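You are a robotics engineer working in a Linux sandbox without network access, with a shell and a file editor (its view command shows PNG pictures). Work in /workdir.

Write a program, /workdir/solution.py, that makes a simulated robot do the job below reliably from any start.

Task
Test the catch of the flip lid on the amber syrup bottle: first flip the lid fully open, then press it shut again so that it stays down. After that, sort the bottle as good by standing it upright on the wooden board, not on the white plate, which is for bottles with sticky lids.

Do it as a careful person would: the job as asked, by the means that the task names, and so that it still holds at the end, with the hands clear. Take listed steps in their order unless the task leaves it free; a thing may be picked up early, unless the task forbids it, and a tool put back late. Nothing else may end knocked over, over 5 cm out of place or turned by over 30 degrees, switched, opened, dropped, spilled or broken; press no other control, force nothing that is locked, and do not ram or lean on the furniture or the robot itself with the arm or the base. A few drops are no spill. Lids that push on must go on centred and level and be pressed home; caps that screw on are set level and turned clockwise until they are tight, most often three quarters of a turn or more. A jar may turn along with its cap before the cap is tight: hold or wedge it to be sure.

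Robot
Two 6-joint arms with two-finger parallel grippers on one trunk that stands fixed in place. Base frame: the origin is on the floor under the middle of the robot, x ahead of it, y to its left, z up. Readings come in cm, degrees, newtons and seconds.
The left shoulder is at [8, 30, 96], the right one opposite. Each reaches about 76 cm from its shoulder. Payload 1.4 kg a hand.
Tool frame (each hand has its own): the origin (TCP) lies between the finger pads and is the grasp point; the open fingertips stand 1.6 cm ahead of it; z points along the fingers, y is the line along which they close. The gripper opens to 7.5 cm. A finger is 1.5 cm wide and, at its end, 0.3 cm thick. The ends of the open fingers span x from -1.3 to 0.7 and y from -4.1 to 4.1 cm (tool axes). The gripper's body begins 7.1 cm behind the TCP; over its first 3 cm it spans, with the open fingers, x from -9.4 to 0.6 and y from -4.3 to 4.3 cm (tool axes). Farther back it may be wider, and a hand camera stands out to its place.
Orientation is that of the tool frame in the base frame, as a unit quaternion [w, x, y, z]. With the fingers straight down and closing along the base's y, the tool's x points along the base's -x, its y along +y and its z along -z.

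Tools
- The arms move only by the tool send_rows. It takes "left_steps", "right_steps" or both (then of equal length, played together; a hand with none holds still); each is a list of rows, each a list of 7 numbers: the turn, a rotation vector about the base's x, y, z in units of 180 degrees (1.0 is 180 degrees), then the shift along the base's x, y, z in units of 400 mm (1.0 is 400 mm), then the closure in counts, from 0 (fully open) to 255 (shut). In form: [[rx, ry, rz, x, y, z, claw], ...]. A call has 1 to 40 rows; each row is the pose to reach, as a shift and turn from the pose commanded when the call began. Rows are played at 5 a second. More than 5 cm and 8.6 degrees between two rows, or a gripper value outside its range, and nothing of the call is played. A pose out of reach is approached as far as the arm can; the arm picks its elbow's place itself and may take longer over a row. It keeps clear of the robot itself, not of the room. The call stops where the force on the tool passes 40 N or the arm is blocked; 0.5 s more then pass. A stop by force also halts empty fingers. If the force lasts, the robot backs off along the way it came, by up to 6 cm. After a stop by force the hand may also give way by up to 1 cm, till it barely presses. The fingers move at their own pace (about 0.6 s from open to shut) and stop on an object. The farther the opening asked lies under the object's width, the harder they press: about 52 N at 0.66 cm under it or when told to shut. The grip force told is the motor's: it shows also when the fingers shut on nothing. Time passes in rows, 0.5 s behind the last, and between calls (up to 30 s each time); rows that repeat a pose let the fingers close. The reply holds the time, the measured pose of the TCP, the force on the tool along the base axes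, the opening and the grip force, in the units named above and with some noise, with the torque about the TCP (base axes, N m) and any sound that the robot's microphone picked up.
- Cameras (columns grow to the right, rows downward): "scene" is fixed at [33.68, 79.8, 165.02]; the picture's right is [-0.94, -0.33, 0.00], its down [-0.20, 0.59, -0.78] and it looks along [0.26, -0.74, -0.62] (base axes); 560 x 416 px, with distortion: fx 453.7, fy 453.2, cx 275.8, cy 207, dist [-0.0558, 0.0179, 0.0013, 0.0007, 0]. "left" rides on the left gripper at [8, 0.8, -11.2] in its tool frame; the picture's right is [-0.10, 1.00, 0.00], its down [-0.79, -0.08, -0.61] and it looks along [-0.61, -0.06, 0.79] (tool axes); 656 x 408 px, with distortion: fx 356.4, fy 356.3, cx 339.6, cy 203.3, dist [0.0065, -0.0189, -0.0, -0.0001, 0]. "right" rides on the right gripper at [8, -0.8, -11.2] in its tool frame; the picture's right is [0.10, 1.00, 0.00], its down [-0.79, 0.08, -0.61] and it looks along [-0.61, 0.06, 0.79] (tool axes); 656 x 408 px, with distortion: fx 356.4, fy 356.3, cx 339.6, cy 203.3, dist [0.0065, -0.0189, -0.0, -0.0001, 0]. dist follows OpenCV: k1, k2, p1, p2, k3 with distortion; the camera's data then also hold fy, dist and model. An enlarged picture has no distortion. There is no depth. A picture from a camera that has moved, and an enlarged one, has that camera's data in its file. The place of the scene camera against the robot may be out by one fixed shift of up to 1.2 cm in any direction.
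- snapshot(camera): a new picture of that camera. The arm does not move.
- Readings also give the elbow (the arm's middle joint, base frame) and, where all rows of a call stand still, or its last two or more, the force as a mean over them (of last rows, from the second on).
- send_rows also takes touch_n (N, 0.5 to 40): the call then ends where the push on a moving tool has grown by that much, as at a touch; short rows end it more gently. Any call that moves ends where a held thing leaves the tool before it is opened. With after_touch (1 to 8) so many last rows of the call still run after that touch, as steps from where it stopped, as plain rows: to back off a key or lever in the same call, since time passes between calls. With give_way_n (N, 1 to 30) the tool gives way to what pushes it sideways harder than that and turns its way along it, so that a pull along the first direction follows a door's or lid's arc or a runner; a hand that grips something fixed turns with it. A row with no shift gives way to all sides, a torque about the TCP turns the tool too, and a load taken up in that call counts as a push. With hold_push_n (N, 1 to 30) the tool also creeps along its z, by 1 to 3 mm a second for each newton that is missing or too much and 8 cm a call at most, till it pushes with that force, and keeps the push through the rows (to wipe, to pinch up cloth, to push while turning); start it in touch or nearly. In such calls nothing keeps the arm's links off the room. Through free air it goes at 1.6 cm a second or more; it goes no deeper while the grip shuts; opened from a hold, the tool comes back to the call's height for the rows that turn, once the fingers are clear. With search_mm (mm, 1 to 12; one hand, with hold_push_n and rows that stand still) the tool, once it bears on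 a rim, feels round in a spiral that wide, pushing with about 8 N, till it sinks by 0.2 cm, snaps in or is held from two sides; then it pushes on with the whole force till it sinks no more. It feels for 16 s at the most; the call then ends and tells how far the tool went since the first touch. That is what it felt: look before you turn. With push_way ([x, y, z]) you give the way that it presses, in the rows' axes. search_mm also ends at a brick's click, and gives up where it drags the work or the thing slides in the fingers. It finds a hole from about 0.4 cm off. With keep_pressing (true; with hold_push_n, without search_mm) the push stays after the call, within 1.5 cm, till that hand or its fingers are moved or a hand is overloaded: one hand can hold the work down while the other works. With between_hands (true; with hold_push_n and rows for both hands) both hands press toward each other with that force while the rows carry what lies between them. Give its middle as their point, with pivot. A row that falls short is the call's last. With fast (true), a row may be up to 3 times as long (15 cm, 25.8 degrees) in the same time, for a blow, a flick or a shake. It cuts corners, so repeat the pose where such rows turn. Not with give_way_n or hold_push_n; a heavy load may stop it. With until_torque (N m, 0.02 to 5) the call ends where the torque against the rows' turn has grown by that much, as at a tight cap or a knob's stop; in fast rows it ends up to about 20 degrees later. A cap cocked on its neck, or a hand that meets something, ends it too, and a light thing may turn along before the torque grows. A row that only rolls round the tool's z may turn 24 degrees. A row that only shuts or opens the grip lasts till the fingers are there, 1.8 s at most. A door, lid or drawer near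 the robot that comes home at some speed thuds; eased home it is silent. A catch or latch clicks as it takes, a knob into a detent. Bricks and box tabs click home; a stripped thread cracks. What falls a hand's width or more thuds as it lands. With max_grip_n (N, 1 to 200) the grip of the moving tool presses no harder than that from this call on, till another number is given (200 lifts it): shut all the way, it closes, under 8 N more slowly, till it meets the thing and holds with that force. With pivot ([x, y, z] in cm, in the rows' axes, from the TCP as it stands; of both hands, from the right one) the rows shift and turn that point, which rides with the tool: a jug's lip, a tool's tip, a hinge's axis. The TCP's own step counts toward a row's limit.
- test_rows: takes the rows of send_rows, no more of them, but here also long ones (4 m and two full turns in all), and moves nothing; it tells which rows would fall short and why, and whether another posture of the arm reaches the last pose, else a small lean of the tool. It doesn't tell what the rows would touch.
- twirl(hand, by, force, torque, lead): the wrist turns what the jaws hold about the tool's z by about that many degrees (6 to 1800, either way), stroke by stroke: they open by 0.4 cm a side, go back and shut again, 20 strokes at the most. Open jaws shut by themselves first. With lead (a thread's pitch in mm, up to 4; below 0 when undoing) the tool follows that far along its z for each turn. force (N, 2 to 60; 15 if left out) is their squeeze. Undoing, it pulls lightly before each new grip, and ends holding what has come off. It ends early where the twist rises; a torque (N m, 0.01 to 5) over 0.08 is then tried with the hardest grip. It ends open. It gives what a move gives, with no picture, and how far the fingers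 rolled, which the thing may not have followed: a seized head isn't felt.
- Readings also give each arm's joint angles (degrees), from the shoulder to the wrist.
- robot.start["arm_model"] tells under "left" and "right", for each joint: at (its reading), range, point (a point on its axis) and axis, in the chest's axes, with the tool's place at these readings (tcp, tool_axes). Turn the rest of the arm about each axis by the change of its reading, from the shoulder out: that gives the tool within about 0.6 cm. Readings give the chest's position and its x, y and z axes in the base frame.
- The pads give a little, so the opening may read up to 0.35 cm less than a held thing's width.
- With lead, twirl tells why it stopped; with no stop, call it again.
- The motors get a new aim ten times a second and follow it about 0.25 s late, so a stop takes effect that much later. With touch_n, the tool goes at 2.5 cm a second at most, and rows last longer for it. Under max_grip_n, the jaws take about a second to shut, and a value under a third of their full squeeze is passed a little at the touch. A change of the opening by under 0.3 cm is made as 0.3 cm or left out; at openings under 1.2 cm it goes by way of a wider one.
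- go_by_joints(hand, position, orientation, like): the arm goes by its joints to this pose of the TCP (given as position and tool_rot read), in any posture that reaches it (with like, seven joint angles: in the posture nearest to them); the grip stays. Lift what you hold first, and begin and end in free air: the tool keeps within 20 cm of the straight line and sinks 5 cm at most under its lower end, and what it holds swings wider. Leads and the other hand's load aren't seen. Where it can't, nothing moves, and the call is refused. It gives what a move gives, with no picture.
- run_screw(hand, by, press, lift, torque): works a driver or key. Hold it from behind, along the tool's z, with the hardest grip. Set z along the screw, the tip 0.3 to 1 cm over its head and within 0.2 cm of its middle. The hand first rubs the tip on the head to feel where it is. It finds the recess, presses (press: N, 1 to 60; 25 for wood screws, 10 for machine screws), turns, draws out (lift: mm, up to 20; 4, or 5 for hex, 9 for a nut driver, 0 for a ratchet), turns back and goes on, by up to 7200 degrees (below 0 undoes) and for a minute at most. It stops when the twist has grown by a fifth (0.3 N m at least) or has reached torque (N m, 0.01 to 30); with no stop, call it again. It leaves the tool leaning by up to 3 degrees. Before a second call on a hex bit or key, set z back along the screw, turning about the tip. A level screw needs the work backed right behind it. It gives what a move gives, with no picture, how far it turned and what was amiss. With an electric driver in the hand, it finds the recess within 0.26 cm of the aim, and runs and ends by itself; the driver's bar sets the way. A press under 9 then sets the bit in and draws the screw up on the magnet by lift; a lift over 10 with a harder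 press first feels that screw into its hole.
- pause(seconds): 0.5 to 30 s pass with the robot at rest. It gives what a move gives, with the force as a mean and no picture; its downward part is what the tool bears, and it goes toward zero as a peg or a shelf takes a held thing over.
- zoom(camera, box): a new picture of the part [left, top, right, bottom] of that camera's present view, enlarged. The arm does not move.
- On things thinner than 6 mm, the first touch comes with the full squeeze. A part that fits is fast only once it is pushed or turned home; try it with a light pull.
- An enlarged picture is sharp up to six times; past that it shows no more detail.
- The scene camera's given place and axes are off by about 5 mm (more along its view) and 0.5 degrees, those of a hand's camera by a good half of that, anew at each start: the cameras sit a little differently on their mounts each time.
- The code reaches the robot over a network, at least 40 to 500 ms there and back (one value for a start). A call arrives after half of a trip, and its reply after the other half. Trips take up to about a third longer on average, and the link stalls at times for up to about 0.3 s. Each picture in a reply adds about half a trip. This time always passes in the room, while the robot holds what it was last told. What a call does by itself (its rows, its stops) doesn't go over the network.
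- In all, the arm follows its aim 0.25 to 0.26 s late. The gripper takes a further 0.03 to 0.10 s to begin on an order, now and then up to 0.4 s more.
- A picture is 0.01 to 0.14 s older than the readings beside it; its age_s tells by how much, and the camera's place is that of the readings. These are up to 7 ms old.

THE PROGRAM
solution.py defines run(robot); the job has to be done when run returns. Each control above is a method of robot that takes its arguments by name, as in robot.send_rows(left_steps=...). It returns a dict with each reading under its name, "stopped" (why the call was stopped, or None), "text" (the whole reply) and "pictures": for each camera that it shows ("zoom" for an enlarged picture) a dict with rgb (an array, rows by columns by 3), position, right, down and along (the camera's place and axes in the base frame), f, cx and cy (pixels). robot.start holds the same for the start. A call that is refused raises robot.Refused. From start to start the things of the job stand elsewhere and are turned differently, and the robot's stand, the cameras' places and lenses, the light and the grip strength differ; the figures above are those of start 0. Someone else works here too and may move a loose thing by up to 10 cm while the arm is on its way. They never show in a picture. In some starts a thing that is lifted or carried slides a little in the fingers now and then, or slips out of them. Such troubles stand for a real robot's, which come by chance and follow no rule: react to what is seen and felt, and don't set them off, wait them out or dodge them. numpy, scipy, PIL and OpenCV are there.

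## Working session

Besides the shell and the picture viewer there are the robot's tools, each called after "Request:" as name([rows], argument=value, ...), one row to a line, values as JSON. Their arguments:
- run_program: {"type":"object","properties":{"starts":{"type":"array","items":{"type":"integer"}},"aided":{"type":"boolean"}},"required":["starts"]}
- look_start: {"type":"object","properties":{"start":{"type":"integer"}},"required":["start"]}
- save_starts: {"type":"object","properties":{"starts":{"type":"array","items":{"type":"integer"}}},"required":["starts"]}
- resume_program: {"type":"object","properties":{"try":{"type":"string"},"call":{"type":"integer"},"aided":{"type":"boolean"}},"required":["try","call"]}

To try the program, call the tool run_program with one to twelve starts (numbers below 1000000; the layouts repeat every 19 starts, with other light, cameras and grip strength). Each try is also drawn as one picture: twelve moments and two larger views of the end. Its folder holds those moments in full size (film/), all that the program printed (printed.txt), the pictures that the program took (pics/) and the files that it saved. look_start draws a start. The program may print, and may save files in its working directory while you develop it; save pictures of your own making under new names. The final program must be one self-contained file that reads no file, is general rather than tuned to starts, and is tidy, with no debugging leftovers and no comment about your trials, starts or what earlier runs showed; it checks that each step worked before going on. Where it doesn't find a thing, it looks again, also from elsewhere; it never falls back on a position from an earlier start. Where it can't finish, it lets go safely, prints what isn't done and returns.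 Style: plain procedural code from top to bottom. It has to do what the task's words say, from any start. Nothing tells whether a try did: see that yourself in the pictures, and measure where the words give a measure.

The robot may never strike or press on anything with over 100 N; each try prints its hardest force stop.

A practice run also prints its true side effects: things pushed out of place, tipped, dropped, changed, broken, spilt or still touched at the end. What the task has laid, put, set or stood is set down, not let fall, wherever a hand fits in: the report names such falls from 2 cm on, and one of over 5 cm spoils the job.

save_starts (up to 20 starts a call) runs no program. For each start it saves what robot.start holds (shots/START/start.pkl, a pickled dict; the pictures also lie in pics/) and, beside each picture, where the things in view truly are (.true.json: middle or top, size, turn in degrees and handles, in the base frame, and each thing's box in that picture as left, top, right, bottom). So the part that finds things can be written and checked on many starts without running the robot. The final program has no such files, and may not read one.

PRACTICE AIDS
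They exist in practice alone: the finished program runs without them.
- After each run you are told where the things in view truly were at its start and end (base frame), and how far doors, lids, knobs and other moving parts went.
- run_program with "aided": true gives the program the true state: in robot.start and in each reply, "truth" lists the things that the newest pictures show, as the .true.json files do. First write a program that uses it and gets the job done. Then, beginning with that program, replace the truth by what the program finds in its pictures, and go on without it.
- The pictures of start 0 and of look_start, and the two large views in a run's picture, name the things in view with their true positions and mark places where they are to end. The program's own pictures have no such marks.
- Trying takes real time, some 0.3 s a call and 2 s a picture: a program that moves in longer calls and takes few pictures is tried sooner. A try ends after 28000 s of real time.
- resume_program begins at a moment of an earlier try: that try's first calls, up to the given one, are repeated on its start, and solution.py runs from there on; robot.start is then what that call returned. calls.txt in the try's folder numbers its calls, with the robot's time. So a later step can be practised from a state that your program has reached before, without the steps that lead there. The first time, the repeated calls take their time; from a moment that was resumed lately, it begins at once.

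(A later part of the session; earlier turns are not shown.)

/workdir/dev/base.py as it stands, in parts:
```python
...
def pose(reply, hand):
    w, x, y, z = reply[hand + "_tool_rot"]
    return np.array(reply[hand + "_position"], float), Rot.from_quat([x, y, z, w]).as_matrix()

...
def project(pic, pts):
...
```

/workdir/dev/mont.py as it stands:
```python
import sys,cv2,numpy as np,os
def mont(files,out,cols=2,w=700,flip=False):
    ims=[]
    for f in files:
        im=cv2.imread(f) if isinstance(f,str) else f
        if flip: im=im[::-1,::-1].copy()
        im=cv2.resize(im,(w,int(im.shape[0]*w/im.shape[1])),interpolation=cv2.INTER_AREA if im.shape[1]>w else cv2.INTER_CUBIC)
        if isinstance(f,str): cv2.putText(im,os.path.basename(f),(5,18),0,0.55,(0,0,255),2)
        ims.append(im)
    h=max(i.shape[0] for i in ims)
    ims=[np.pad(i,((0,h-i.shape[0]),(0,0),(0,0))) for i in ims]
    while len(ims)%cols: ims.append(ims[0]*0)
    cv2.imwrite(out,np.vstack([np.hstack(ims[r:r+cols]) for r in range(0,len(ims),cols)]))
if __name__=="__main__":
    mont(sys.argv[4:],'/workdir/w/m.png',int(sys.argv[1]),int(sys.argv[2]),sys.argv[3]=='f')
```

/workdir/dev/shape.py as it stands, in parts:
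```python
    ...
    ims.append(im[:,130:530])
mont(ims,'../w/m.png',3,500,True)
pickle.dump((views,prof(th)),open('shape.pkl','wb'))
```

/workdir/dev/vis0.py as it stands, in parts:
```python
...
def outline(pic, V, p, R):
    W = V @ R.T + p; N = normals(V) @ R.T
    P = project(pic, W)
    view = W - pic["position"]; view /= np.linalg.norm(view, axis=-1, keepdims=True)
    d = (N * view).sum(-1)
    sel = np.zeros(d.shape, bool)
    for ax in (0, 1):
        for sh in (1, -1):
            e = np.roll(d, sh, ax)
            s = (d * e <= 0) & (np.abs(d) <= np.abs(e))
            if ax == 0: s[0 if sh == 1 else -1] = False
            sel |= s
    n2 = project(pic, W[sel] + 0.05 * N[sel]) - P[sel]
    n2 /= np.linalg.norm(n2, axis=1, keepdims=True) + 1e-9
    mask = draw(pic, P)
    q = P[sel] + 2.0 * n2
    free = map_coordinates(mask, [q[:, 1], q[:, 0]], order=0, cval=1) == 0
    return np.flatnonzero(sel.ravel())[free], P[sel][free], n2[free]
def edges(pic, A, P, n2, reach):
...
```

View /workdir/w/m.png

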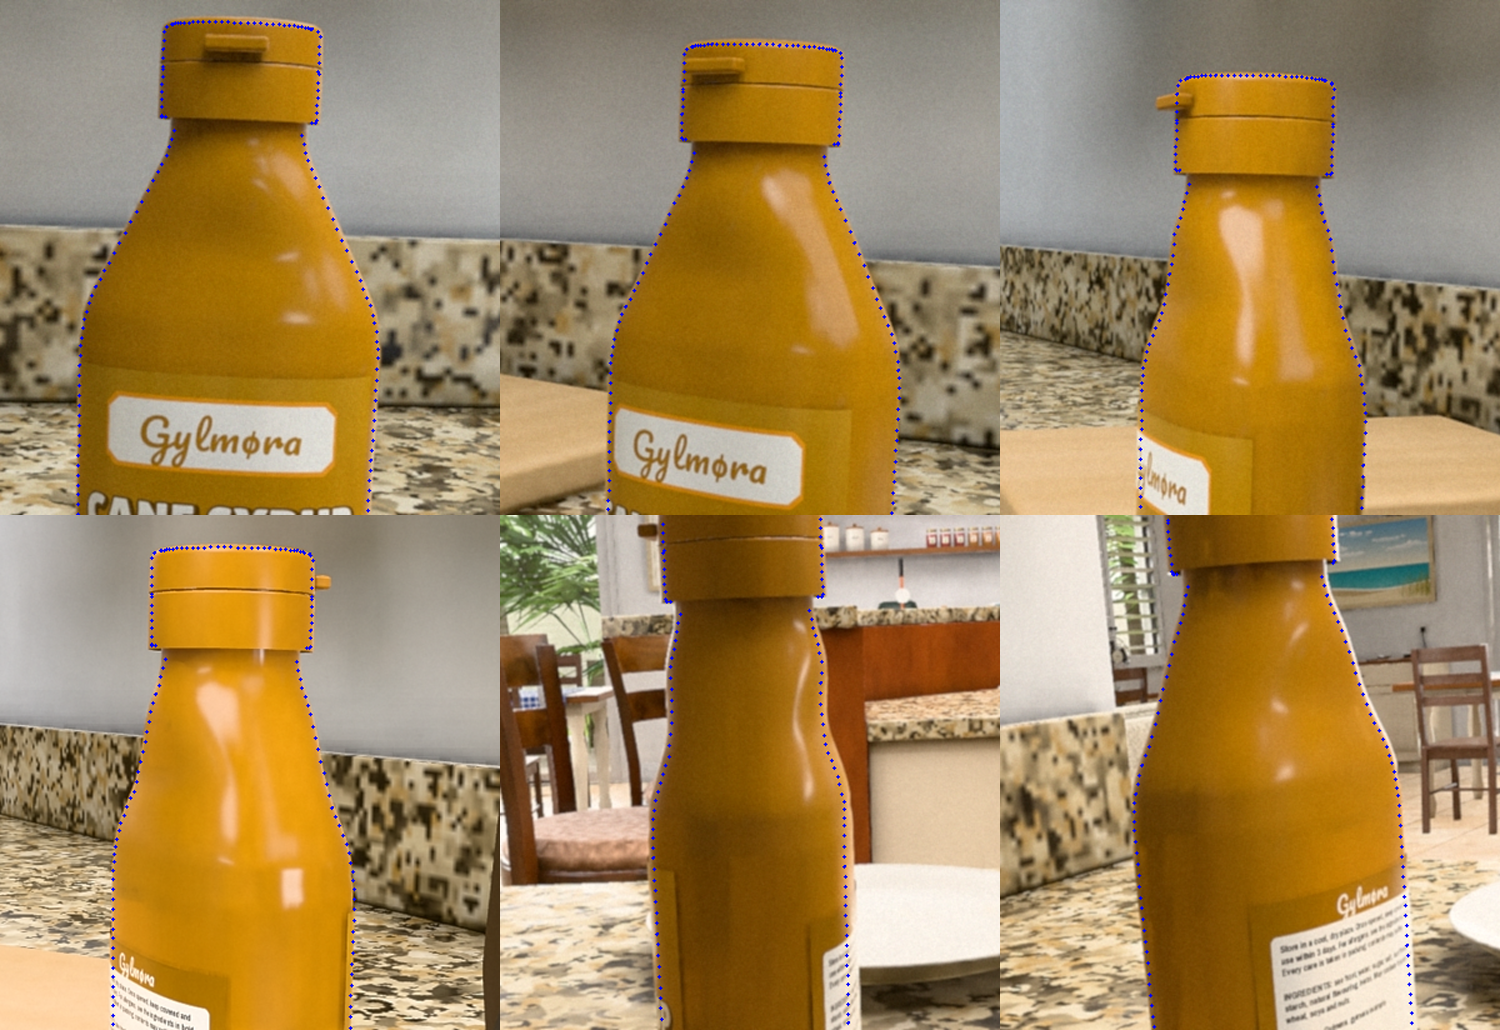

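```bash
cd /workdir/dev; cat > unwrap.py <<'EOF'
from vis0 import *
import pickle
from mont import mont
views,P=pickle.load(open('shape.pkl','rb'))
ims=[]
for v in views:
    pic=v['pics'][0]
    x=np.arange(-3.55,3.56,0.025); z=np.arange(11,0,-0.025)
    X,Zz=np.meshgrid(x,z)
    side=np.sign(((pic['position']-v['p'])@v['R'])[1])
    Y=side*2.17*(1-np.abs(X/3.6)**2.9)**(1/2.9)
    Q=project(pic,np.stack([X,Y,Zz],-1)@v['R'].T+v['p']).astype(np.float32)
    im=cv2.remap(pic['rgb'][:,:,::-1],Q[...,0],Q[...,1],cv2.INTER_CUBIC)
    for k in range(-3,4): cv2.line(im,(int((k+3.55)*40),0),(int((k+3.55)*40),440),(255,0,0),1)
    for k in range(11): cv2.line(im,(0,int((11-k)*40)),(284,int((11-k)*40)),(255,0,0),1); cv2.putText(im,str(k),(0,int((11-k)*40)),0,0.5,(0,0,255))
    cv2.putText(im,str(side),(100,20),0,0.5,(0,0,255))
    ims.append(im)
mont(ims,'../w/m.png',5,284)
EOF
python3 unwrap.py
```

```text
(no output)
```

View /workdir/w/m.png

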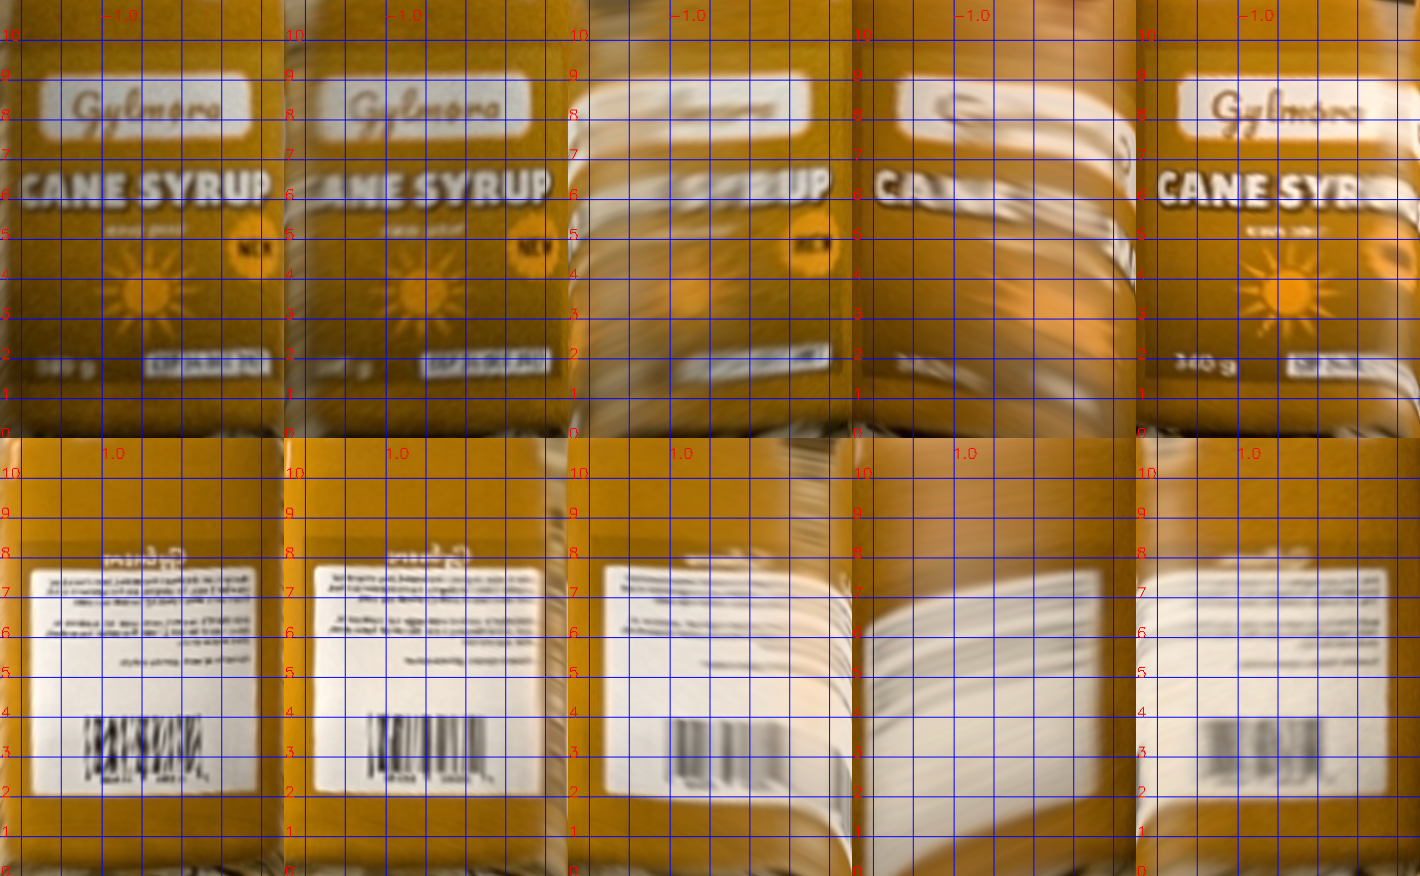

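```bash
cd /workdir/dev; cat > p0_head.py <<'EOF'
import numpy as np
import cv2
from scipy.ndimage import map_coordinates
from scipy.optimize import least_squares
from scipy.spatial.transform import Rotation

UP = np.array([0.0, 0.0, 1.0])
COUNTER_Z = 89.0

# The bottle in its own axes (cm): origin under its middle, x along the hinge, the tab toward -y.
# Rows of the profiles: height, half width, half depth, squareness of the cross-section.
BODY_PROFILE = [[0, 2.8, 1.5, 2.7], [0, 3.2, 1.88, 2.7], [0.12, 3.46, 2.1, 2.7], [0.4, 3.58, 2.18, 2.8],
                [10.1, 3.6, 2.18, 2.85], [10.6, 3.55, 2.16, 2.8], [11.2, 3.36, 2.04, 2.75], [12, 2.98, 1.83, 2.7],
                [13, 2.46, 1.74, 2.5], [14, 1.96, 1.75, 2.2], [14.6, 1.68, 1.64, 2], [15.33, 1.52, 1.52, 2],
                [15.35, 1.8, 1.8, 2], [15.4, 1.84, 1.84, 2], [16.6, 1.84, 1.84, 2], [16.62, 1.7, 1.7, 2]]
LID_PROFILE = [[16.66, 1.5, 1.5, 2], [16.66, 1.78, 1.78, 2], [16.7, 1.82, 1.82, 2], [17.45, 1.82, 1.82, 2],
               [17.56, 1.77, 1.77, 2], [17.6, 1.66, 1.66, 2], [17.6, 1.4, 1.4, 2]]
# White patches of the labels: side (-1 is the tab's), left, right, bottom, top.
LABELS = [(-1, -2.6, 2.6, 7.5, 9.1), (-1, -3.05, 3.05, 5.85, 6.65), (-1, 0.0, 3.05, 1.6, 2.2), (1, -2.78, 2.78, 2.05, 7.7)]
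HINGE = np.array([0.0, 1.9, 16.7])
TAB = np.array([[x, y, z] for x in (-0.7, 0.7) for y in (-2.28, -1.7) for z in (16.87, 17.15)])


# ---------------------------------------------------------------- geometry

def unit(v):
    v = np.asarray(v, float)
    return v / np.linalg.norm(v)


def spin(rotvec):
    return cv2.Rodrigues(np.asarray(rotvec, float))[0]


def rotvec(R):
    return Rotation.from_matrix(R).as_rotvec()


def turn(axis, degrees):
    return spin(unit(axis) * np.radians(degrees))


def degrees_between(A, B):
    return np.degrees(np.linalg.norm(rotvec(A @ B.T)))


def wrap(degrees):
    return (degrees + 180.0) % 360.0 - 180.0


def bearing(v):
    return np.degrees(np.arctan2(v[1], v[0]))


def level(heading):
    return np.array([np.cos(np.radians(heading)), np.sin(np.radians(heading)), 0.0])


def tool_axes(heading, pitch, roll=0.0):
    """The tool's axes with the fingers along `heading` and `pitch` degrees below level."""
    return turn(UP, heading) @ turn([0, 1, 0], pitch - 90) @ np.diag([-1.0, 1.0, -1.0]) @ turn(UP, roll)


def project(pic, points):
    d = np.asarray(points, float) - pic["position"]
    depth = np.maximum(d @ pic["along"], 1.0)
    x, y = np.clip(d @ pic["right"] / depth, -1.5, 1.5), np.clip(d @ pic["down"] / depth, -1.5, 1.5)
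    if "dist" in pic:
        k1, k2, p1, p2, k3 = pic["dist"]
        r2 = x * x + y * y
        s = 1 + r2 * (k1 + r2 * (k2 + r2 * k3))
        x, y = x * s + 2 * p1 * x * y + p2 * (r2 + 2 * x * x), y * s + p1 * (r2 + 2 * y * y) + 2 * p2 * x * y
    return np.stack([pic["f"] * x + pic["cx"], pic.get("fy", pic["f"]) * y + pic["cy"]], -1)


def ray(pic, pixel):
    K = np.array([[pic["f"], 0, pic["cx"]], [0, pic.get("fy", pic["f"]), pic["cy"]], [0, 0, 1.0]])
    x, y = cv2.undistortPoints(np.array([[pixel]], float), K, np.array(pic.get("dist", np.zeros(5)), float)).ravel()
    return unit(pic["along"] + x * pic["right"] + y * pic["down"])


def sample(image, pixels, outside=np.nan):
    return map_coordinates(image, [pixels[..., 1], pixels[..., 0]], order=1, cval=outside)

EOF
cat > p1_bottle.py <<'EOF'

# ---------------------------------------------------------------- seeing the bottle

def shell(profile):
    """Rings of surface points along a profile, with their normals."""
    profile = np.array(profile, float)
    rows = [profile[0]]
    for a, b in zip(profile[:-1], profile[1:]):
        n = int(max(1, np.ceil((b[0] - a[0]) / 0.25)))
        rows += [a + (b - a) * k / n for k in range(1, n + 1)]
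    z, a, b, n = [v[:, None] for v in np.array(rows).T]
    t = np.radians(np.arange(0, 360, 5.0))
    r = (np.abs(np.cos(t)) ** n + np.abs(np.sin(t)) ** n) ** (-1 / n)
    points = np.stack([a * r * np.cos(t), b * r * np.sin(t), z + 0 * r], -1)
    normals = np.cross(np.roll(points, -1, 1) - np.roll(points, 1, 1), np.gradient(points, axis=0))
    return points, normals / np.linalg.norm(normals, axis=-1, keepdims=True)


def on_label(points, margin):
    x, y, z = np.moveaxis(points, -1, 0)
    hit = np.zeros(x.shape, bool)
    for side, left, right, bottom, top in LABELS:
        hit |= (y * side > 0) & (x > left - margin) & (x < right + margin) & (z > bottom - margin) & (z < top + margin)
    return hit


def label_borders():
    """Points on the borders of the two large white patches, the same a little inward, and their normals."""
    def on_face(side, x, z):
        return [x, side * 2.18 * (1 - abs(x / 3.59) ** 2.83) ** (1 / 2.83), z]

    rows = []
    for side, left, right, bottom, top in (LABELS[0], LABELS[3]):
        spots = [(x, z, dx, 0) for x, dx in ((left, 0.05), (right, -0.05)) for z in np.arange(bottom + 0.3, top - 0.2, 0.15)]
        spots += [(x, z, 0, dz) for z, dz in ((bottom, 0.05), (top, -0.05)) for x in np.arange(left + 0.3, right - 0.2, 0.4)]
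        for x, z, dx, dz in spots:
            tangent = np.subtract(on_face(side, x + 0.02, z), on_face(side, x - 0.02, z))
            rows.append([on_face(side, x, z), on_face(side, x + dx, z + dz), side * unit(np.cross(UP, tangent))])
    return np.array(rows).transpose(1, 0, 2)


BODY, LID, BORDERS = shell(BODY_PROFILE), shell(LID_PROFILE), label_borders()


def swung(points, angle):
    """Points of the lid when it is open by `angle` degrees."""
    return (points - HINGE) @ turn([-1, 0, 0], angle).T + HINGE


def prepare(pic):
    """Adds to a picture how amber each pixel is, and where dark things such as the grippers are."""
    pic = dict(pic)
    c = cv2.GaussianBlur(pic["rgb"].astype(np.float32), (0, 0), 0.7) + 3.0
    green, blue = c[..., 1] / c[..., 0], c[..., 2] / c[..., 0]
    pic["amber"] = (np.clip((0.42 - blue) / 0.16, 0, 1) * np.clip((green - 0.42) / 0.08, 0, 1)
                    * np.clip((1.0 - green) / 0.1, 0, 1) * np.clip((c[..., 0] - 30) / 25, 0, 1))
    dark = ((c.max(-1) < 75) & (pic["amber"] < 0.5)).astype(np.uint8)
    pic["dark"] = cv2.morphologyEx(dark, cv2.MORPH_OPEN, np.ones((9, 9), np.uint8)).astype(np.float32)
    pic["planes"] = [pic["rgb"][..., i].astype(np.float32) for i in range(3)]
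    return pic


def silhouette(pic, p, R, angle):
    mask = np.zeros(pic["amber"].shape, np.uint8)
    rings = np.round(project(pic, BODY[0][:, ::2] @ R.T + p) * 16).astype(np.int32)
    solids = [rings[i:i + 2] for i in range(len(rings) - 1)]
    if angle is not None:
        solids += [np.round(project(pic, swung(part, angle) @ R.T + p) * 16).astype(np.int32) for part in (LID[0], TAB)]
    for solid in solids:
        cv2.fillConvexPoly(mask, cv2.convexHull(solid.reshape(-1, 2)), 1, shift=4)
    return mask


def rim(pic, points, normals, mask):
    """Which points of a shell lie on the silhouette's border, and the outward directions there."""
    view = points - pic["position"]
    facing = (normals * view).sum(-1) / np.linalg.norm(view, axis=-1)
    grazing = np.zeros(facing.shape, bool)
    for axis, shift in ((0, 1), (0, -1), (1, 1), (1, -1)):
        beside = np.roll(facing, shift, axis)
        flips = (facing * beside <= 0) & (np.abs(facing) <= np.abs(beside))
        if axis == 0:
            flips[min(shift, 0)] = False
        grazing |= flips
    pixels = project(pic, points[grazing])
    out = project(pic, points[grazing] + 0.05 * normals[grazing]) - pixels
    out /= np.linalg.norm(out, axis=1, keepdims=True) + 1e-9
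    free = sample(mask.astype(np.float32), pixels + 2.2 * out, 1.0) < 0.5
    grazing[grazing] = free
    return grazing, out[free]


def find_edges(pic, pixels, out, reach):
    """Where, within `reach` pixels along each direction, the amber ends; and whether it clearly does."""
    s = np.arange(-reach - 4, reach + 4.01, 0.5)
    amber = sample(pic["amber"], pixels[:, None] + out[:, None] * s[:, None])
    total = np.cumsum(np.nan_to_num(amber, nan=0.5), 1)
    k = np.arange(8, len(s) - 8)
    step = (total[:, k] - total[:, k - 8] - total[:, k + 7] + total[:, k - 1]) / 8
    best = np.argmax(step - 0.15 * np.abs(s[k]) / reach, 1)
    found = pixels + out * s[k][best][:, None]
    across = found[:, None] + out[:, None] * np.arange(-2.5, 2.51, 0.5)[:, None]
    colour = np.stack([sample(plane, across, 0.0) for plane in pic["planes"]], -1)
    colour = colour - colour[:, -1:]
    share = np.clip((colour * colour[:, :1]).sum(-1) / ((colour[:, :1] ** 2).sum(-1) + 1e-6), 0, 1)
    found = found + out * (0.5 * share.sum(1) - 2.75)[:, None]
    clear = (step[np.arange(len(best)), best] > 0.45) & ~np.isnan(amber).any(1)
    return found, clear & (sample(pic["dark"], found + 3 * out, 1.0) < 0.3)


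def likeness(pic, p, R, angle):
    """How well the picture shows the bottle so placed (1 at best), and how much of it is in sight."""
    points, normals = BODY[0][::1, ::2].reshape(-1, 3), BODY[1][::1, ::2].reshape(-1, 3)
    world = points @ R.T + p
    view = pic["position"] - world
    weight = np.maximum((normals @ R.T * view).sum(-1) / np.linalg.norm(view, axis=-1), 0)
    weight = weight * (on_label(points, 0.15) == on_label(points, -0.15))
    pixels = project(pic, world)
    seen = weight * (sample(pic["dark"], pixels, 1.0) < 0.5)
    wrong = np.abs(sample(pic["amber"], pixels, 0.0) - ~on_label(points, 0.0))
    mask = silhouette(pic, p, R, angle)
    width = max(3, int(0.6 * pic["f"] / np.linalg.norm(p - pic["position"])))
    around = cv2.dilate(mask, np.ones((2 * width + 1, 2 * width + 1), np.uint8)) > mask
    spill = pic["amber"][around].mean() if around.any() else 1.0
    return 1 - (wrong * seen).sum() / (seen.sum() + 1e-6) - 0.5 * spill, seen.sum() / weight.sum()


def fit_bottle(pic, p, R, angle, reaches, prior):
    """Draws the model onto the picture's edges. With angle None the lid is left out."""
    for reach in reaches:
        mask = silhouette(pic, p, R, angle)
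        chosen, out = rim(pic, BODY[0] @ R.T + p, BODY[1] @ R.T, mask)
        points = BODY[0][chosen]
        keep = ~on_label(points, 0.4) & ((points[:, 2] < 16.3) | (angle is not None))
        points, out = [points[keep]], [out[keep]]
        if angle is not None:
            lid = swung(LID[0], angle)
            chosen, lid_out = rim(pic, lid @ R.T + p, LID[1] @ (R @ turn([-1, 0, 0], angle)).T, mask)
            points.append(lid[chosen])
            out.append(lid_out)
        view = pic["position"] - (BORDERS[0] @ R.T + p)
        shown = (BORDERS[2] @ R.T * view).sum(-1) > 0.3 * np.linalg.norm(view, axis=-1)
        inward = project(pic, BORDERS[1][shown] @ R.T + p) - project(pic, BORDERS[0][shown] @ R.T + p)
        points.append(BORDERS[0][shown])
        out.append(inward / (np.linalg.norm(inward, axis=1, keepdims=True) + 1e-9))
        points, out = np.vstack(points), np.vstack(out)
        if len(points) < 30:
            return None
        found, clear = find_edges(pic, project(pic, points @ R.T + p), out, reach)
        if clear.sum() < 25:
            return None
        points, out, found = points[clear], out[clear], found[clear]
        middle = p + 9 * R[:, 2]

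        def placed(x):
            dR = spin(x[3:] / 10)
            return middle + dR @ (p - middle) + x[:3], dR @ R

        def misses(x):
            q, S = placed(x)
            return ((project(pic, points @ S.T + q) - found) * out).sum(1)

        x = np.zeros(6)
        for _ in range(3):
            weight = 0.5 / np.sqrt(1 + (misses(x) / max(0.7, reach / 4)) ** 2)
            x = least_squares(lambda x: np.r_[weight * misses(x), prior(*placed(x)), 0.3 * x], x, method="lm", max_nfev=21).x
        error = np.abs(misses(x))
        p, R = placed(x)
    score, shown = likeness(pic, p, R, angle)
    return {"p": p, "R": R, "score": score, "shown": shown, "edges": int((error < 1.2).sum()), "error": np.median(error)}


def amber_blobs(pic):
    mask = cv2.morphologyEx((pic["amber"] > 0.6).astype(np.uint8), cv2.MORPH_OPEN, np.ones((3, 3), np.uint8))
    count, labels, stats, _ = cv2.connectedComponentsWithStats(mask)
    largest = sorted(range(1, count), key=lambda i: -stats[i, 4])[:4]
    return [np.argwhere(labels == i)[:, ::-1].astype(float) for i in largest if stats[i, 4] >= 60]


def righting(R):
    """The least turn that sets the z axis of R upright."""
    axis = np.cross(R[:, 2], UP)
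    return spin(axis * np.arccos(np.clip(R[2, 2], -1, 1)) / (np.linalg.norm(axis) + 1e-12))


def standing(pivot, foot_z, lean_deg, foot_cm):
    """Expects an upright bottle at a known height, seen by a camera that may be turned wrongly about `pivot`."""
    def prior(p, R):
        foot = pivot + righting(R) @ (p - pivot)
        return np.r_[np.degrees(R[:2, 2]) / lean_deg, (foot[2] - foot_z) / foot_cm]
    return prior


def search_bottle(pic, prior):
    """Looks for the shut, upright bottle anywhere in the picture."""
    best = None
    for blob in amber_blobs(pic):
        way = ray(pic, blob.mean(0))
        up = unit(project(pic, pic["position"] + 50 * way + UP) - project(pic, pic["position"] + 50 * way))
        height = blob @ up
        top = ray(pic, blob[height > height.max() - 0.08 * np.ptp(height)].mean(0))
        span = np.ptp(height) * (way @ pic["along"]) ** 1.5 / pic["f"]
        ranges = [(17.6 * np.hypot(*way[:2]) + 4.5 * abs(way[2])) / max(span, 1e-3)]
        if top[2] < -0.2:
            ranges.append((COUNTER_Z + 17.4 - pic["position"][2]) / top[2])
        for distance in ranges:
            p = pic["position"] + top * distance * (way[:2] @ way[:2] / (top[:2] @ top[:2]) if distance == ranges[0] else 1) ** 0.5 - 17.2 * UP
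            if not (20 < p[0] < 100 and abs(p[1]) < 70 and abs(p[2] - COUNTER_Z) < 12):
                continue
            size = pic["f"] / distance
            reaches = [max(3, round(k * size)) for k in (1.5, 0.8, 0.4)]
            for yaw in range(0, 360, 45):
                fit = fit_bottle(pic, p, turn(UP, yaw), 0.0, reaches, prior)
                if fit and (best is None or fit["score"] * fit["shown"] ** 0.1 > best["score"] * best["shown"] ** 0.1):
                    best = fit
        if best and best["score"] > 0.8:
            break
    return best and fit_bottle(pic, best["p"], best["R"], 0.0, (4, 3), prior)

EOF
cat > t1.py <<'EOF'
exec(open('p0_head.py').read()+open('p1_bottle.py').read())
import pickle,time,json
np.set_printoptions(precision=2,suppress=True,linewidth=150)
for s,(x,y,yaw) in ((3,(48.8,-8.9,-102)),(15,(51.9,-8.2,84))):
    L=pickle.load(open(f'../runs/005_start{s}/log.pkl','rb'))
    for i in range(0,len(L),2):
        hand,pic=list(L[i][0]['pictures'].items())[0]; pic=prepare(pic)
        tcp=np.array(L[i][1][hand+'_position']); t=time.time()
        f=search_bottle(pic,standing(tcp,89,4,0.5)); E=righting(f['R'])
        print(s,hand,tcp+E@(f['p']-tcp)-[x,y,89],round(wrap(bearing((E@f['R'])[:,0])-yaw),1),np.degrees(rotvec(E)),np.array([f[k] for k in('score','shown','edges','error')]),round(time.time()-t,2))
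for s in range(19):
    st=pickle.load(open(f'../shots/{s}/start.pkl','rb'))
    T={t['name']:t for t in json.load(open(f'../shots/{s}/pics/000_scene.true.json'))['things']}['cane syrup bottle']
    pic=prepare(st['pictures']['scene']); t=time.time()
    f=search_bottle(pic,standing(pic['position'],89,0.5,0.5))
    if not f: print(s,None); continue
    print(s,f['p']-[*T['centre'][:2],89],round(wrap(bearing(f['R'][:,0])-T['yaw']),1),np.array([f[k] for k in('score','shown','edges','error')]),round(time.time()-t,2))
EOF
python3 t1.py
```

```text
3 right [0.94 0.3  0.1 ] 1.6 [2.13 1.99 0.  ] [  0.94   1.   235.     0.26] 0.97
3 right [ 0.94  0.26 -0.08] 0.5 [1.81 1.86 0.  ] [  0.91   1.   212.     0.27] 0.79
3 right [ 0.34  0.43 -0.14] 0.6 [2.39 1.18 0.  ] [  0.91   1.   163.     0.29] 0.63
3 left [0.65 0.02 0.19] 2.9 [ 0.66 -1.15  0.  ] [  0.9    1.   119.     0.52] 0.67
3 left [0.53 0.33 0.24] 2.1 [ 2.19 -0.77  0.  ] [  0.95   1.   190.     0.38] 0.71
15 right [-0.03  1.46  0.77] 1.5 [-0.57  1.4   0.  ] [  0.94   1.   277.     0.5 ] 0.92
15 right [-0.16  0.84  0.68] 0.5 [0.03 2.81 0.  ] [  0.91   1.   222.     0.33] 0.87
15 right [-0.42  0.33  0.21] 0.2 [1.19 3.47 0.  ] [  0.93   1.   203.     0.25] 0.73
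15 left [-0.07  0.07  0.59] 3.5 [3.58 1.96 0.  ] [  0.91   1.   161.     0.39] 0.75
15 left [-0.4  -0.35  0.99] 1.4 [3.73 1.61 0.  ] [  0.94   1.   193.     0.39] 0.95
0 [-0.61 -0.63  0.81] -0.4 [  0.87   1.   273.     0.21] 2.94
1 [ 0.59 -0.43  0.06] 63.9 [  0.69   1.   131.     0.54] 1.37
2 [ 1.27 -0.3  -0.34] 1.2 [  0.85   1.   184.     0.39] 1.75
3 [-0.23  0.24  0.23] 2.3 [  0.87   1.   229.     0.37] 1.45
4 [-1.07  0.52  1.03] 1.1 [  0.92   1.   293.     0.23] 4.29
5 [-1.1  -1.57  0.7 ] -0.4 [  0.87   1.   192.     0.66] 2.04
6 [ 0.37 -0.65  0.02] 2.0 [  0.89   1.   192.     0.29] 2.66
7 [ 0.51 -0.68  0.64] -0.5 [  0.93   1.   219.     0.35] 2.27
8 [-0.12 -0.15  0.22] -1.3 [  0.9    1.   198.     0.43] 2.11
9 [-1.31 -1.56  0.19] -0.3 [  0.87   1.   233.     0.31] 1.4
10 [ 1.69  1.92 -0.03] 0.3 [  0.87   1.   228.     0.22] 1.16
11 [ 0.23  0.04 -0.39] -0.7 [  0.84   1.   217.     0.3 ] 1.15
12 [0.71 0.62 0.7 ] 0.1 [  0.93   1.   231.     0.36] 3.08
13 [-0.35  0.08  0.69] 0.7 [  0.87   1.   231.     0.35] 3.45
14 [ 0.37 -1.65  0.19] -1.2 [  0.88   1.   209.     0.32] 1.93
15 [1.07 2.51 0.61] -0.3 [  0.92   1.   216.     0.31] 2.56
16 [-1.02 -0.08  0.51] -0.0 [  0.88   1.   237.     0.25] 1.53
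17 [0.46 1.57 0.18] -1.9 [  0.83   1.   208.     0.26] 1.69
18 [ 0.35 -1.83  0.15] -0.3 [  0.88   1.   227.     0.28] 2.18
```

```bash
cd /workdir/dev; cat > fing.py <<'EOF'
exec(open('p0_head.py').read()+open('p1_bottle.py').read())
import pickle
from mont import mont
from base import pose
np.set_printoptions(precision=2,suppress=True,linewidth=170)
ims=[];acc={}
for s in range(19):
    st=pickle.load(open(f'../shots/{s}/start.pkl','rb'))
    for hand in ('left','right'):
        pic=st['pictures'][hand]; p,R=pose(st,hand)
        if s<4: print(s,hand,pic['rgb'].shape,pic['f'],pic['cx'],pic['cy'],(pic['position']-p)@R,pic['along']@R,pic['right']@R)
        im=pic['rgb'][:,:,::-1].copy()
        for sg in(-1,1):
            for q in ([0.6,3.75,1.6],[-0.7,3.75,1.6],[0.6,3.75,-7.1],[-4.7,3.75,-3]):
                u=project(pic,p+R@(np.array(q)*[1,sg,1])); cv2.circle(im,tuple(np.round(u*16).astype(int)),20,(0,0,255),-1,shift=4)
        if s<6: ims.append(im[110:280,170:500])
mont(ims,'../w/m.png',3,600)
EOF
python3 fing.py
```

```text
0 left (408, 656, 3) 356.4 339.6 203.3 [  8.04   0.75 -11.17] [-0.61 -0.06  0.79] [-0.1  1.  -0. ]
0 right (408, 656, 3) 356.4 339.6 203.3 [  8.05  -0.74 -11.17] [-0.61  0.06  0.79] [0.1 1.  0. ]
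1 left (408, 656, 3) 356.4 339.6 203.3 [  8.01   0.83 -11.18] [-0.61 -0.06  0.79] [-0.1  1.  -0. ]
1 right (408, 656, 3) 356.4 339.6 203.3 [  7.93  -0.77 -11.19] [-0.61  0.06  0.79] [0.1 1.  0. ]
2 left (408, 656, 3) 356.4 339.6 203.3 [  8.02   0.72 -11.17] [-0.61 -0.06  0.79] [-0.1  1.  -0. ]
2 right (408, 656, 3) 356.4 339.6 203.3 [  8.06  -0.79 -11.16] [-0.61  0.06  0.79] [ 0.1  1.  -0. ]
3 left (408, 656, 3) 356.4 339.6 203.3 [  7.99   0.77 -11.15] [-0.61 -0.06  0.79] [-0.1  1.  -0. ]
3 right (408, 656, 3) 356.4 339.6 203.3 [  8.    -0.8  -11.18] [-0.61  0.06  0.79] [0.1 1.  0. ]
```

View /workdir/w/m.png

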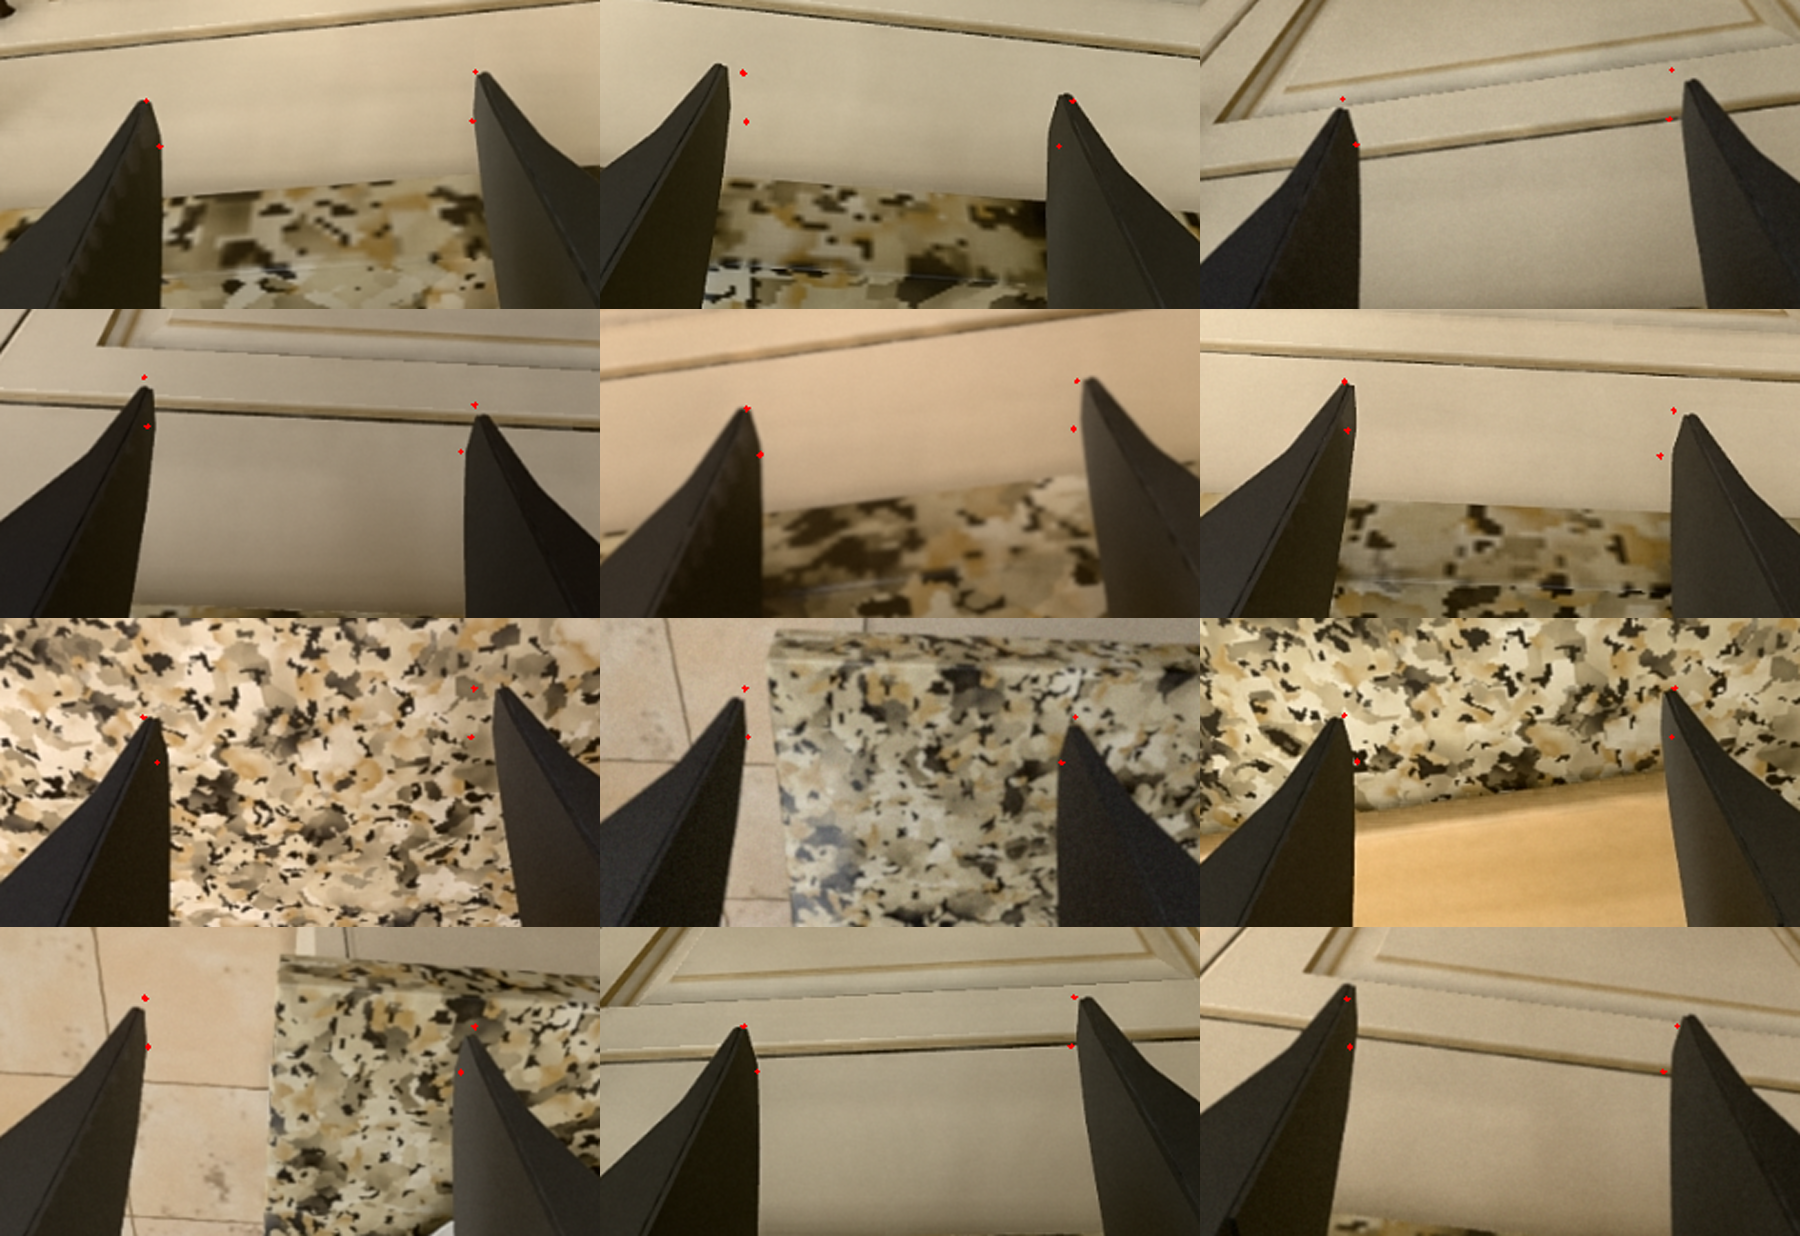

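```bash
cd /workdir/dev; cat > fing.py <<'EOF'
exec(open('p0_head.py').read()+open('p1_bottle.py').read())
import pickle
from mont import mont
from base import pose
np.set_printoptions(precision=2,suppress=True,linewidth=170)
ZO=np.array([1.5,1.0,0.5,0,-0.5,-1,-1.5,-2,-2.5,-3]); ZI=np.array([1.5,1,0.5,0,-0.5,-1,-1.5,-2])
th=np.r_[3.95+np.array([0,.13,.26,.4,.55,.75,1,1.25,1.5,1.75]),3.75+0*ZI,3.78,3.78,1.6]
def model(th):
    P=[];D=[]
    yo,yi=th[:10],th[10:18]
    for sg in(-1,1):
        for z,y,d in zip(ZO,yo,np.gradient(yo,ZO)): P.append([0.6,sg*y,z]); D.append([0,sg*d,1])
        for z,y in zip(ZI,yi): P.append([-0.7-0.87*(1.6-z),sg*y,z]); D.append([-.87,0,-1])
        for x,y in zip((0.2,-0.3),th[18:20]): P.append([x,sg*y,1.6]); D.append([-1,0,0])
        for y in (3.84,3.87,3.9): P.append([0.55,sg*y,th[20]]); D.append([0,-sg,0])
    sgn=np.repeat([-1,1],len(P)//2)
    return np.array(P),np.array(D),sgn
V=[]
for s in range(19):
    st=pickle.load(open(f'../shots/{s}/start.pkl','rb'))
    for hand in ('left','right'):
        pic=dict(st['pictures'][hand]); p,R=pose(st,hand)
        pic['position']=(pic['position']-p)@R
        for k in('right','down','along'): pic[k]=pic[k]@R
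        V.append(dict(pic=pic,g=cv2.GaussianBlur(np.sqrt(pic['rgb'].mean(-1).astype(np.float32)),(0,0),0.8),x=np.zeros(6),s=s,hand=hand))
def proj(v,P,x): return project(v['pic'],(P-v['pic']['position'])@spin(x[3:]).T+v['pic']['position']+x[:3])
def nrm(v,P,D,sgn,x):
    a=proj(v,P,x); t=proj(v,P+0.02*D,x)-a; t/=np.linalg.norm(t,axis=1,keepdims=True)
    return a,np.c_[t[:,1],-t[:,0]]*-sgn[:,None]
P,D,sgn=model(th)
for v in V:
    G=np.stack(np.meshgrid(*[np.arange(-.8,.81,.08)]*3),-1).reshape(-1,3)
    a,n=nrm(v,P,D,sgn,v['x'])
    Q=project(v['pic'],P[None]+G[:,None])
    sc=(sample(v['g'],Q+2.5*n)-sample(v['g'],Q-2.5*n)).mean(1)
    v['x'][:3]=G[sc.argmax()]; v['sc']=sc.max()
print([round(v['sc'],1) for v in V])
for it in range(4):
    P,D,sgn=model(th); M=[]
    for v in V:
        a,n=nrm(v,P,D,sgn,v['x']); s=np.arange(-6,6.01,.1)
        g=sample(v['g'],a[:,None]+n[:,None]*s[:,None])**2; d=g[:,10:]-g[:,:-10]
        M.append((a+n*s[5:-5][d.argmax(1)][:,None],n))
    def f(x):
        P,_,_=model(x[:21]); r=[]
        for i,(v,(E,n)) in enumerate(zip(V,M)):
            y=x[21+6*i:27+6*i]
            r+= [((proj(v,P,y)-E)*n).sum(1),y[:3]/.3*.4,np.degrees(y[3:])/.3*.4]
        return np.concatenate(r)
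    s=least_squares(f,np.r_[th,np.concatenate([v['x'] for v in V])],loss='soft_l1',f_scale=.5,max_nfev=10,x_scale='jac')
    th=s.x[:21]
    for i,v in enumerate(V): v['x']=s.x[21+6*i:27+6*i]
    print(np.median(np.abs(s.fun)),th)
X=np.array([v['x'] for v in V]); print(X[0::2].mean(0),X[1::2].mean(0),X[:,:3].std(0),np.degrees(X[:,3:]).std(0),np.abs(X[:,:3]).max(0))
P,D,sgn=model(th); ims=[]
for v in V[:6]:
    im=cv2.resize(v['pic']['rgb'][:,:,::-1],None,fx=3,fy=3)
    a,n=nrm(v,P,D,sgn,v['x'])
    for q,m in zip(a,n): cv2.line(im,tuple((q*3+1).astype(int)),tuple((q*3+1+m*9).astype(int)),(0,0,255))
    ims.append(im[330:900,400:1600])
mont(ims[:4],'../w/m.png',2,800)
pickle.dump([(v['s'],v['hand'],v['x']) for v in V],open('fing.pkl','wb'))
EOF
time python3 fing.py
```

```text
[np.float32(3.8), np.float32(3.6), np.float32(3.9), np.float32(4.0), np.float32(3.3), np.float32(3.8), np.float32(4.2), np.float32(3.8), np.float32(3.8), np.float32(3.1), np.float32(4.0), np.float32(4.1), np.float32(3.6), np.float32(3.3), np.float32(4.0), np.float32(3.2), np.float32(3.3), np.float32(3.4), np.float32(3.3), np.float32(3.5), np.float32(3.8), np.float32(3.2), np.float32(3.5), np.float32(3.4), np.float32(3.9), np.float32(3.6), np.float32(3.7), np.float32(4.1), np.float32(3.7), np.float32(3.9), np.float32(3.6), np.float32(4.2), np.float32(3.5), np.float32(4.3), np.float32(3.5), np.float32(3.4), np.float32(3.6), np.float32(3.3)]
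0.4756085862630186 [3.98 4.1  4.2  4.3  4.33 4.41 4.59 5.   5.39 5.7  3.76 3.76 3.75 3.76 3.78 3.79 3.83 3.87 3.75 3.75 1.63]
0.22002532187728752 [4.01 4.11 4.19 4.28 4.37 4.47 4.66 4.82 5.14 5.73 3.77 3.77 3.76 3.78 3.8  3.82 3.86 3.88 3.73 3.73 1.64]
0.19248012386619795 [4.04 4.14 4.23 4.32 4.4  4.5  4.68 4.89 5.07 5.78 3.79 3.79 3.78 3.8  3.82 3.85 3.88 3.9  3.76 3.76 1.65]
0.20128627408862526 [4.04 4.14 4.23 4.32 4.4  4.5  4.68 4.89 5.12 5.82 3.79 3.79 3.79 3.8  3.82 3.85 3.88 3.91 3.76 3.76 1.63]
[-0.    0.07  0.01  0.   -0.    0.  ] [-0.03  0.03  0.02  0.    0.    0.  ] [0.23 0.2  0.29] [0.19 0.29 0.19] [0.61 0.45 0.93]
real	0m29.350s
user	0m35.533s
sys	0m0.164s
```

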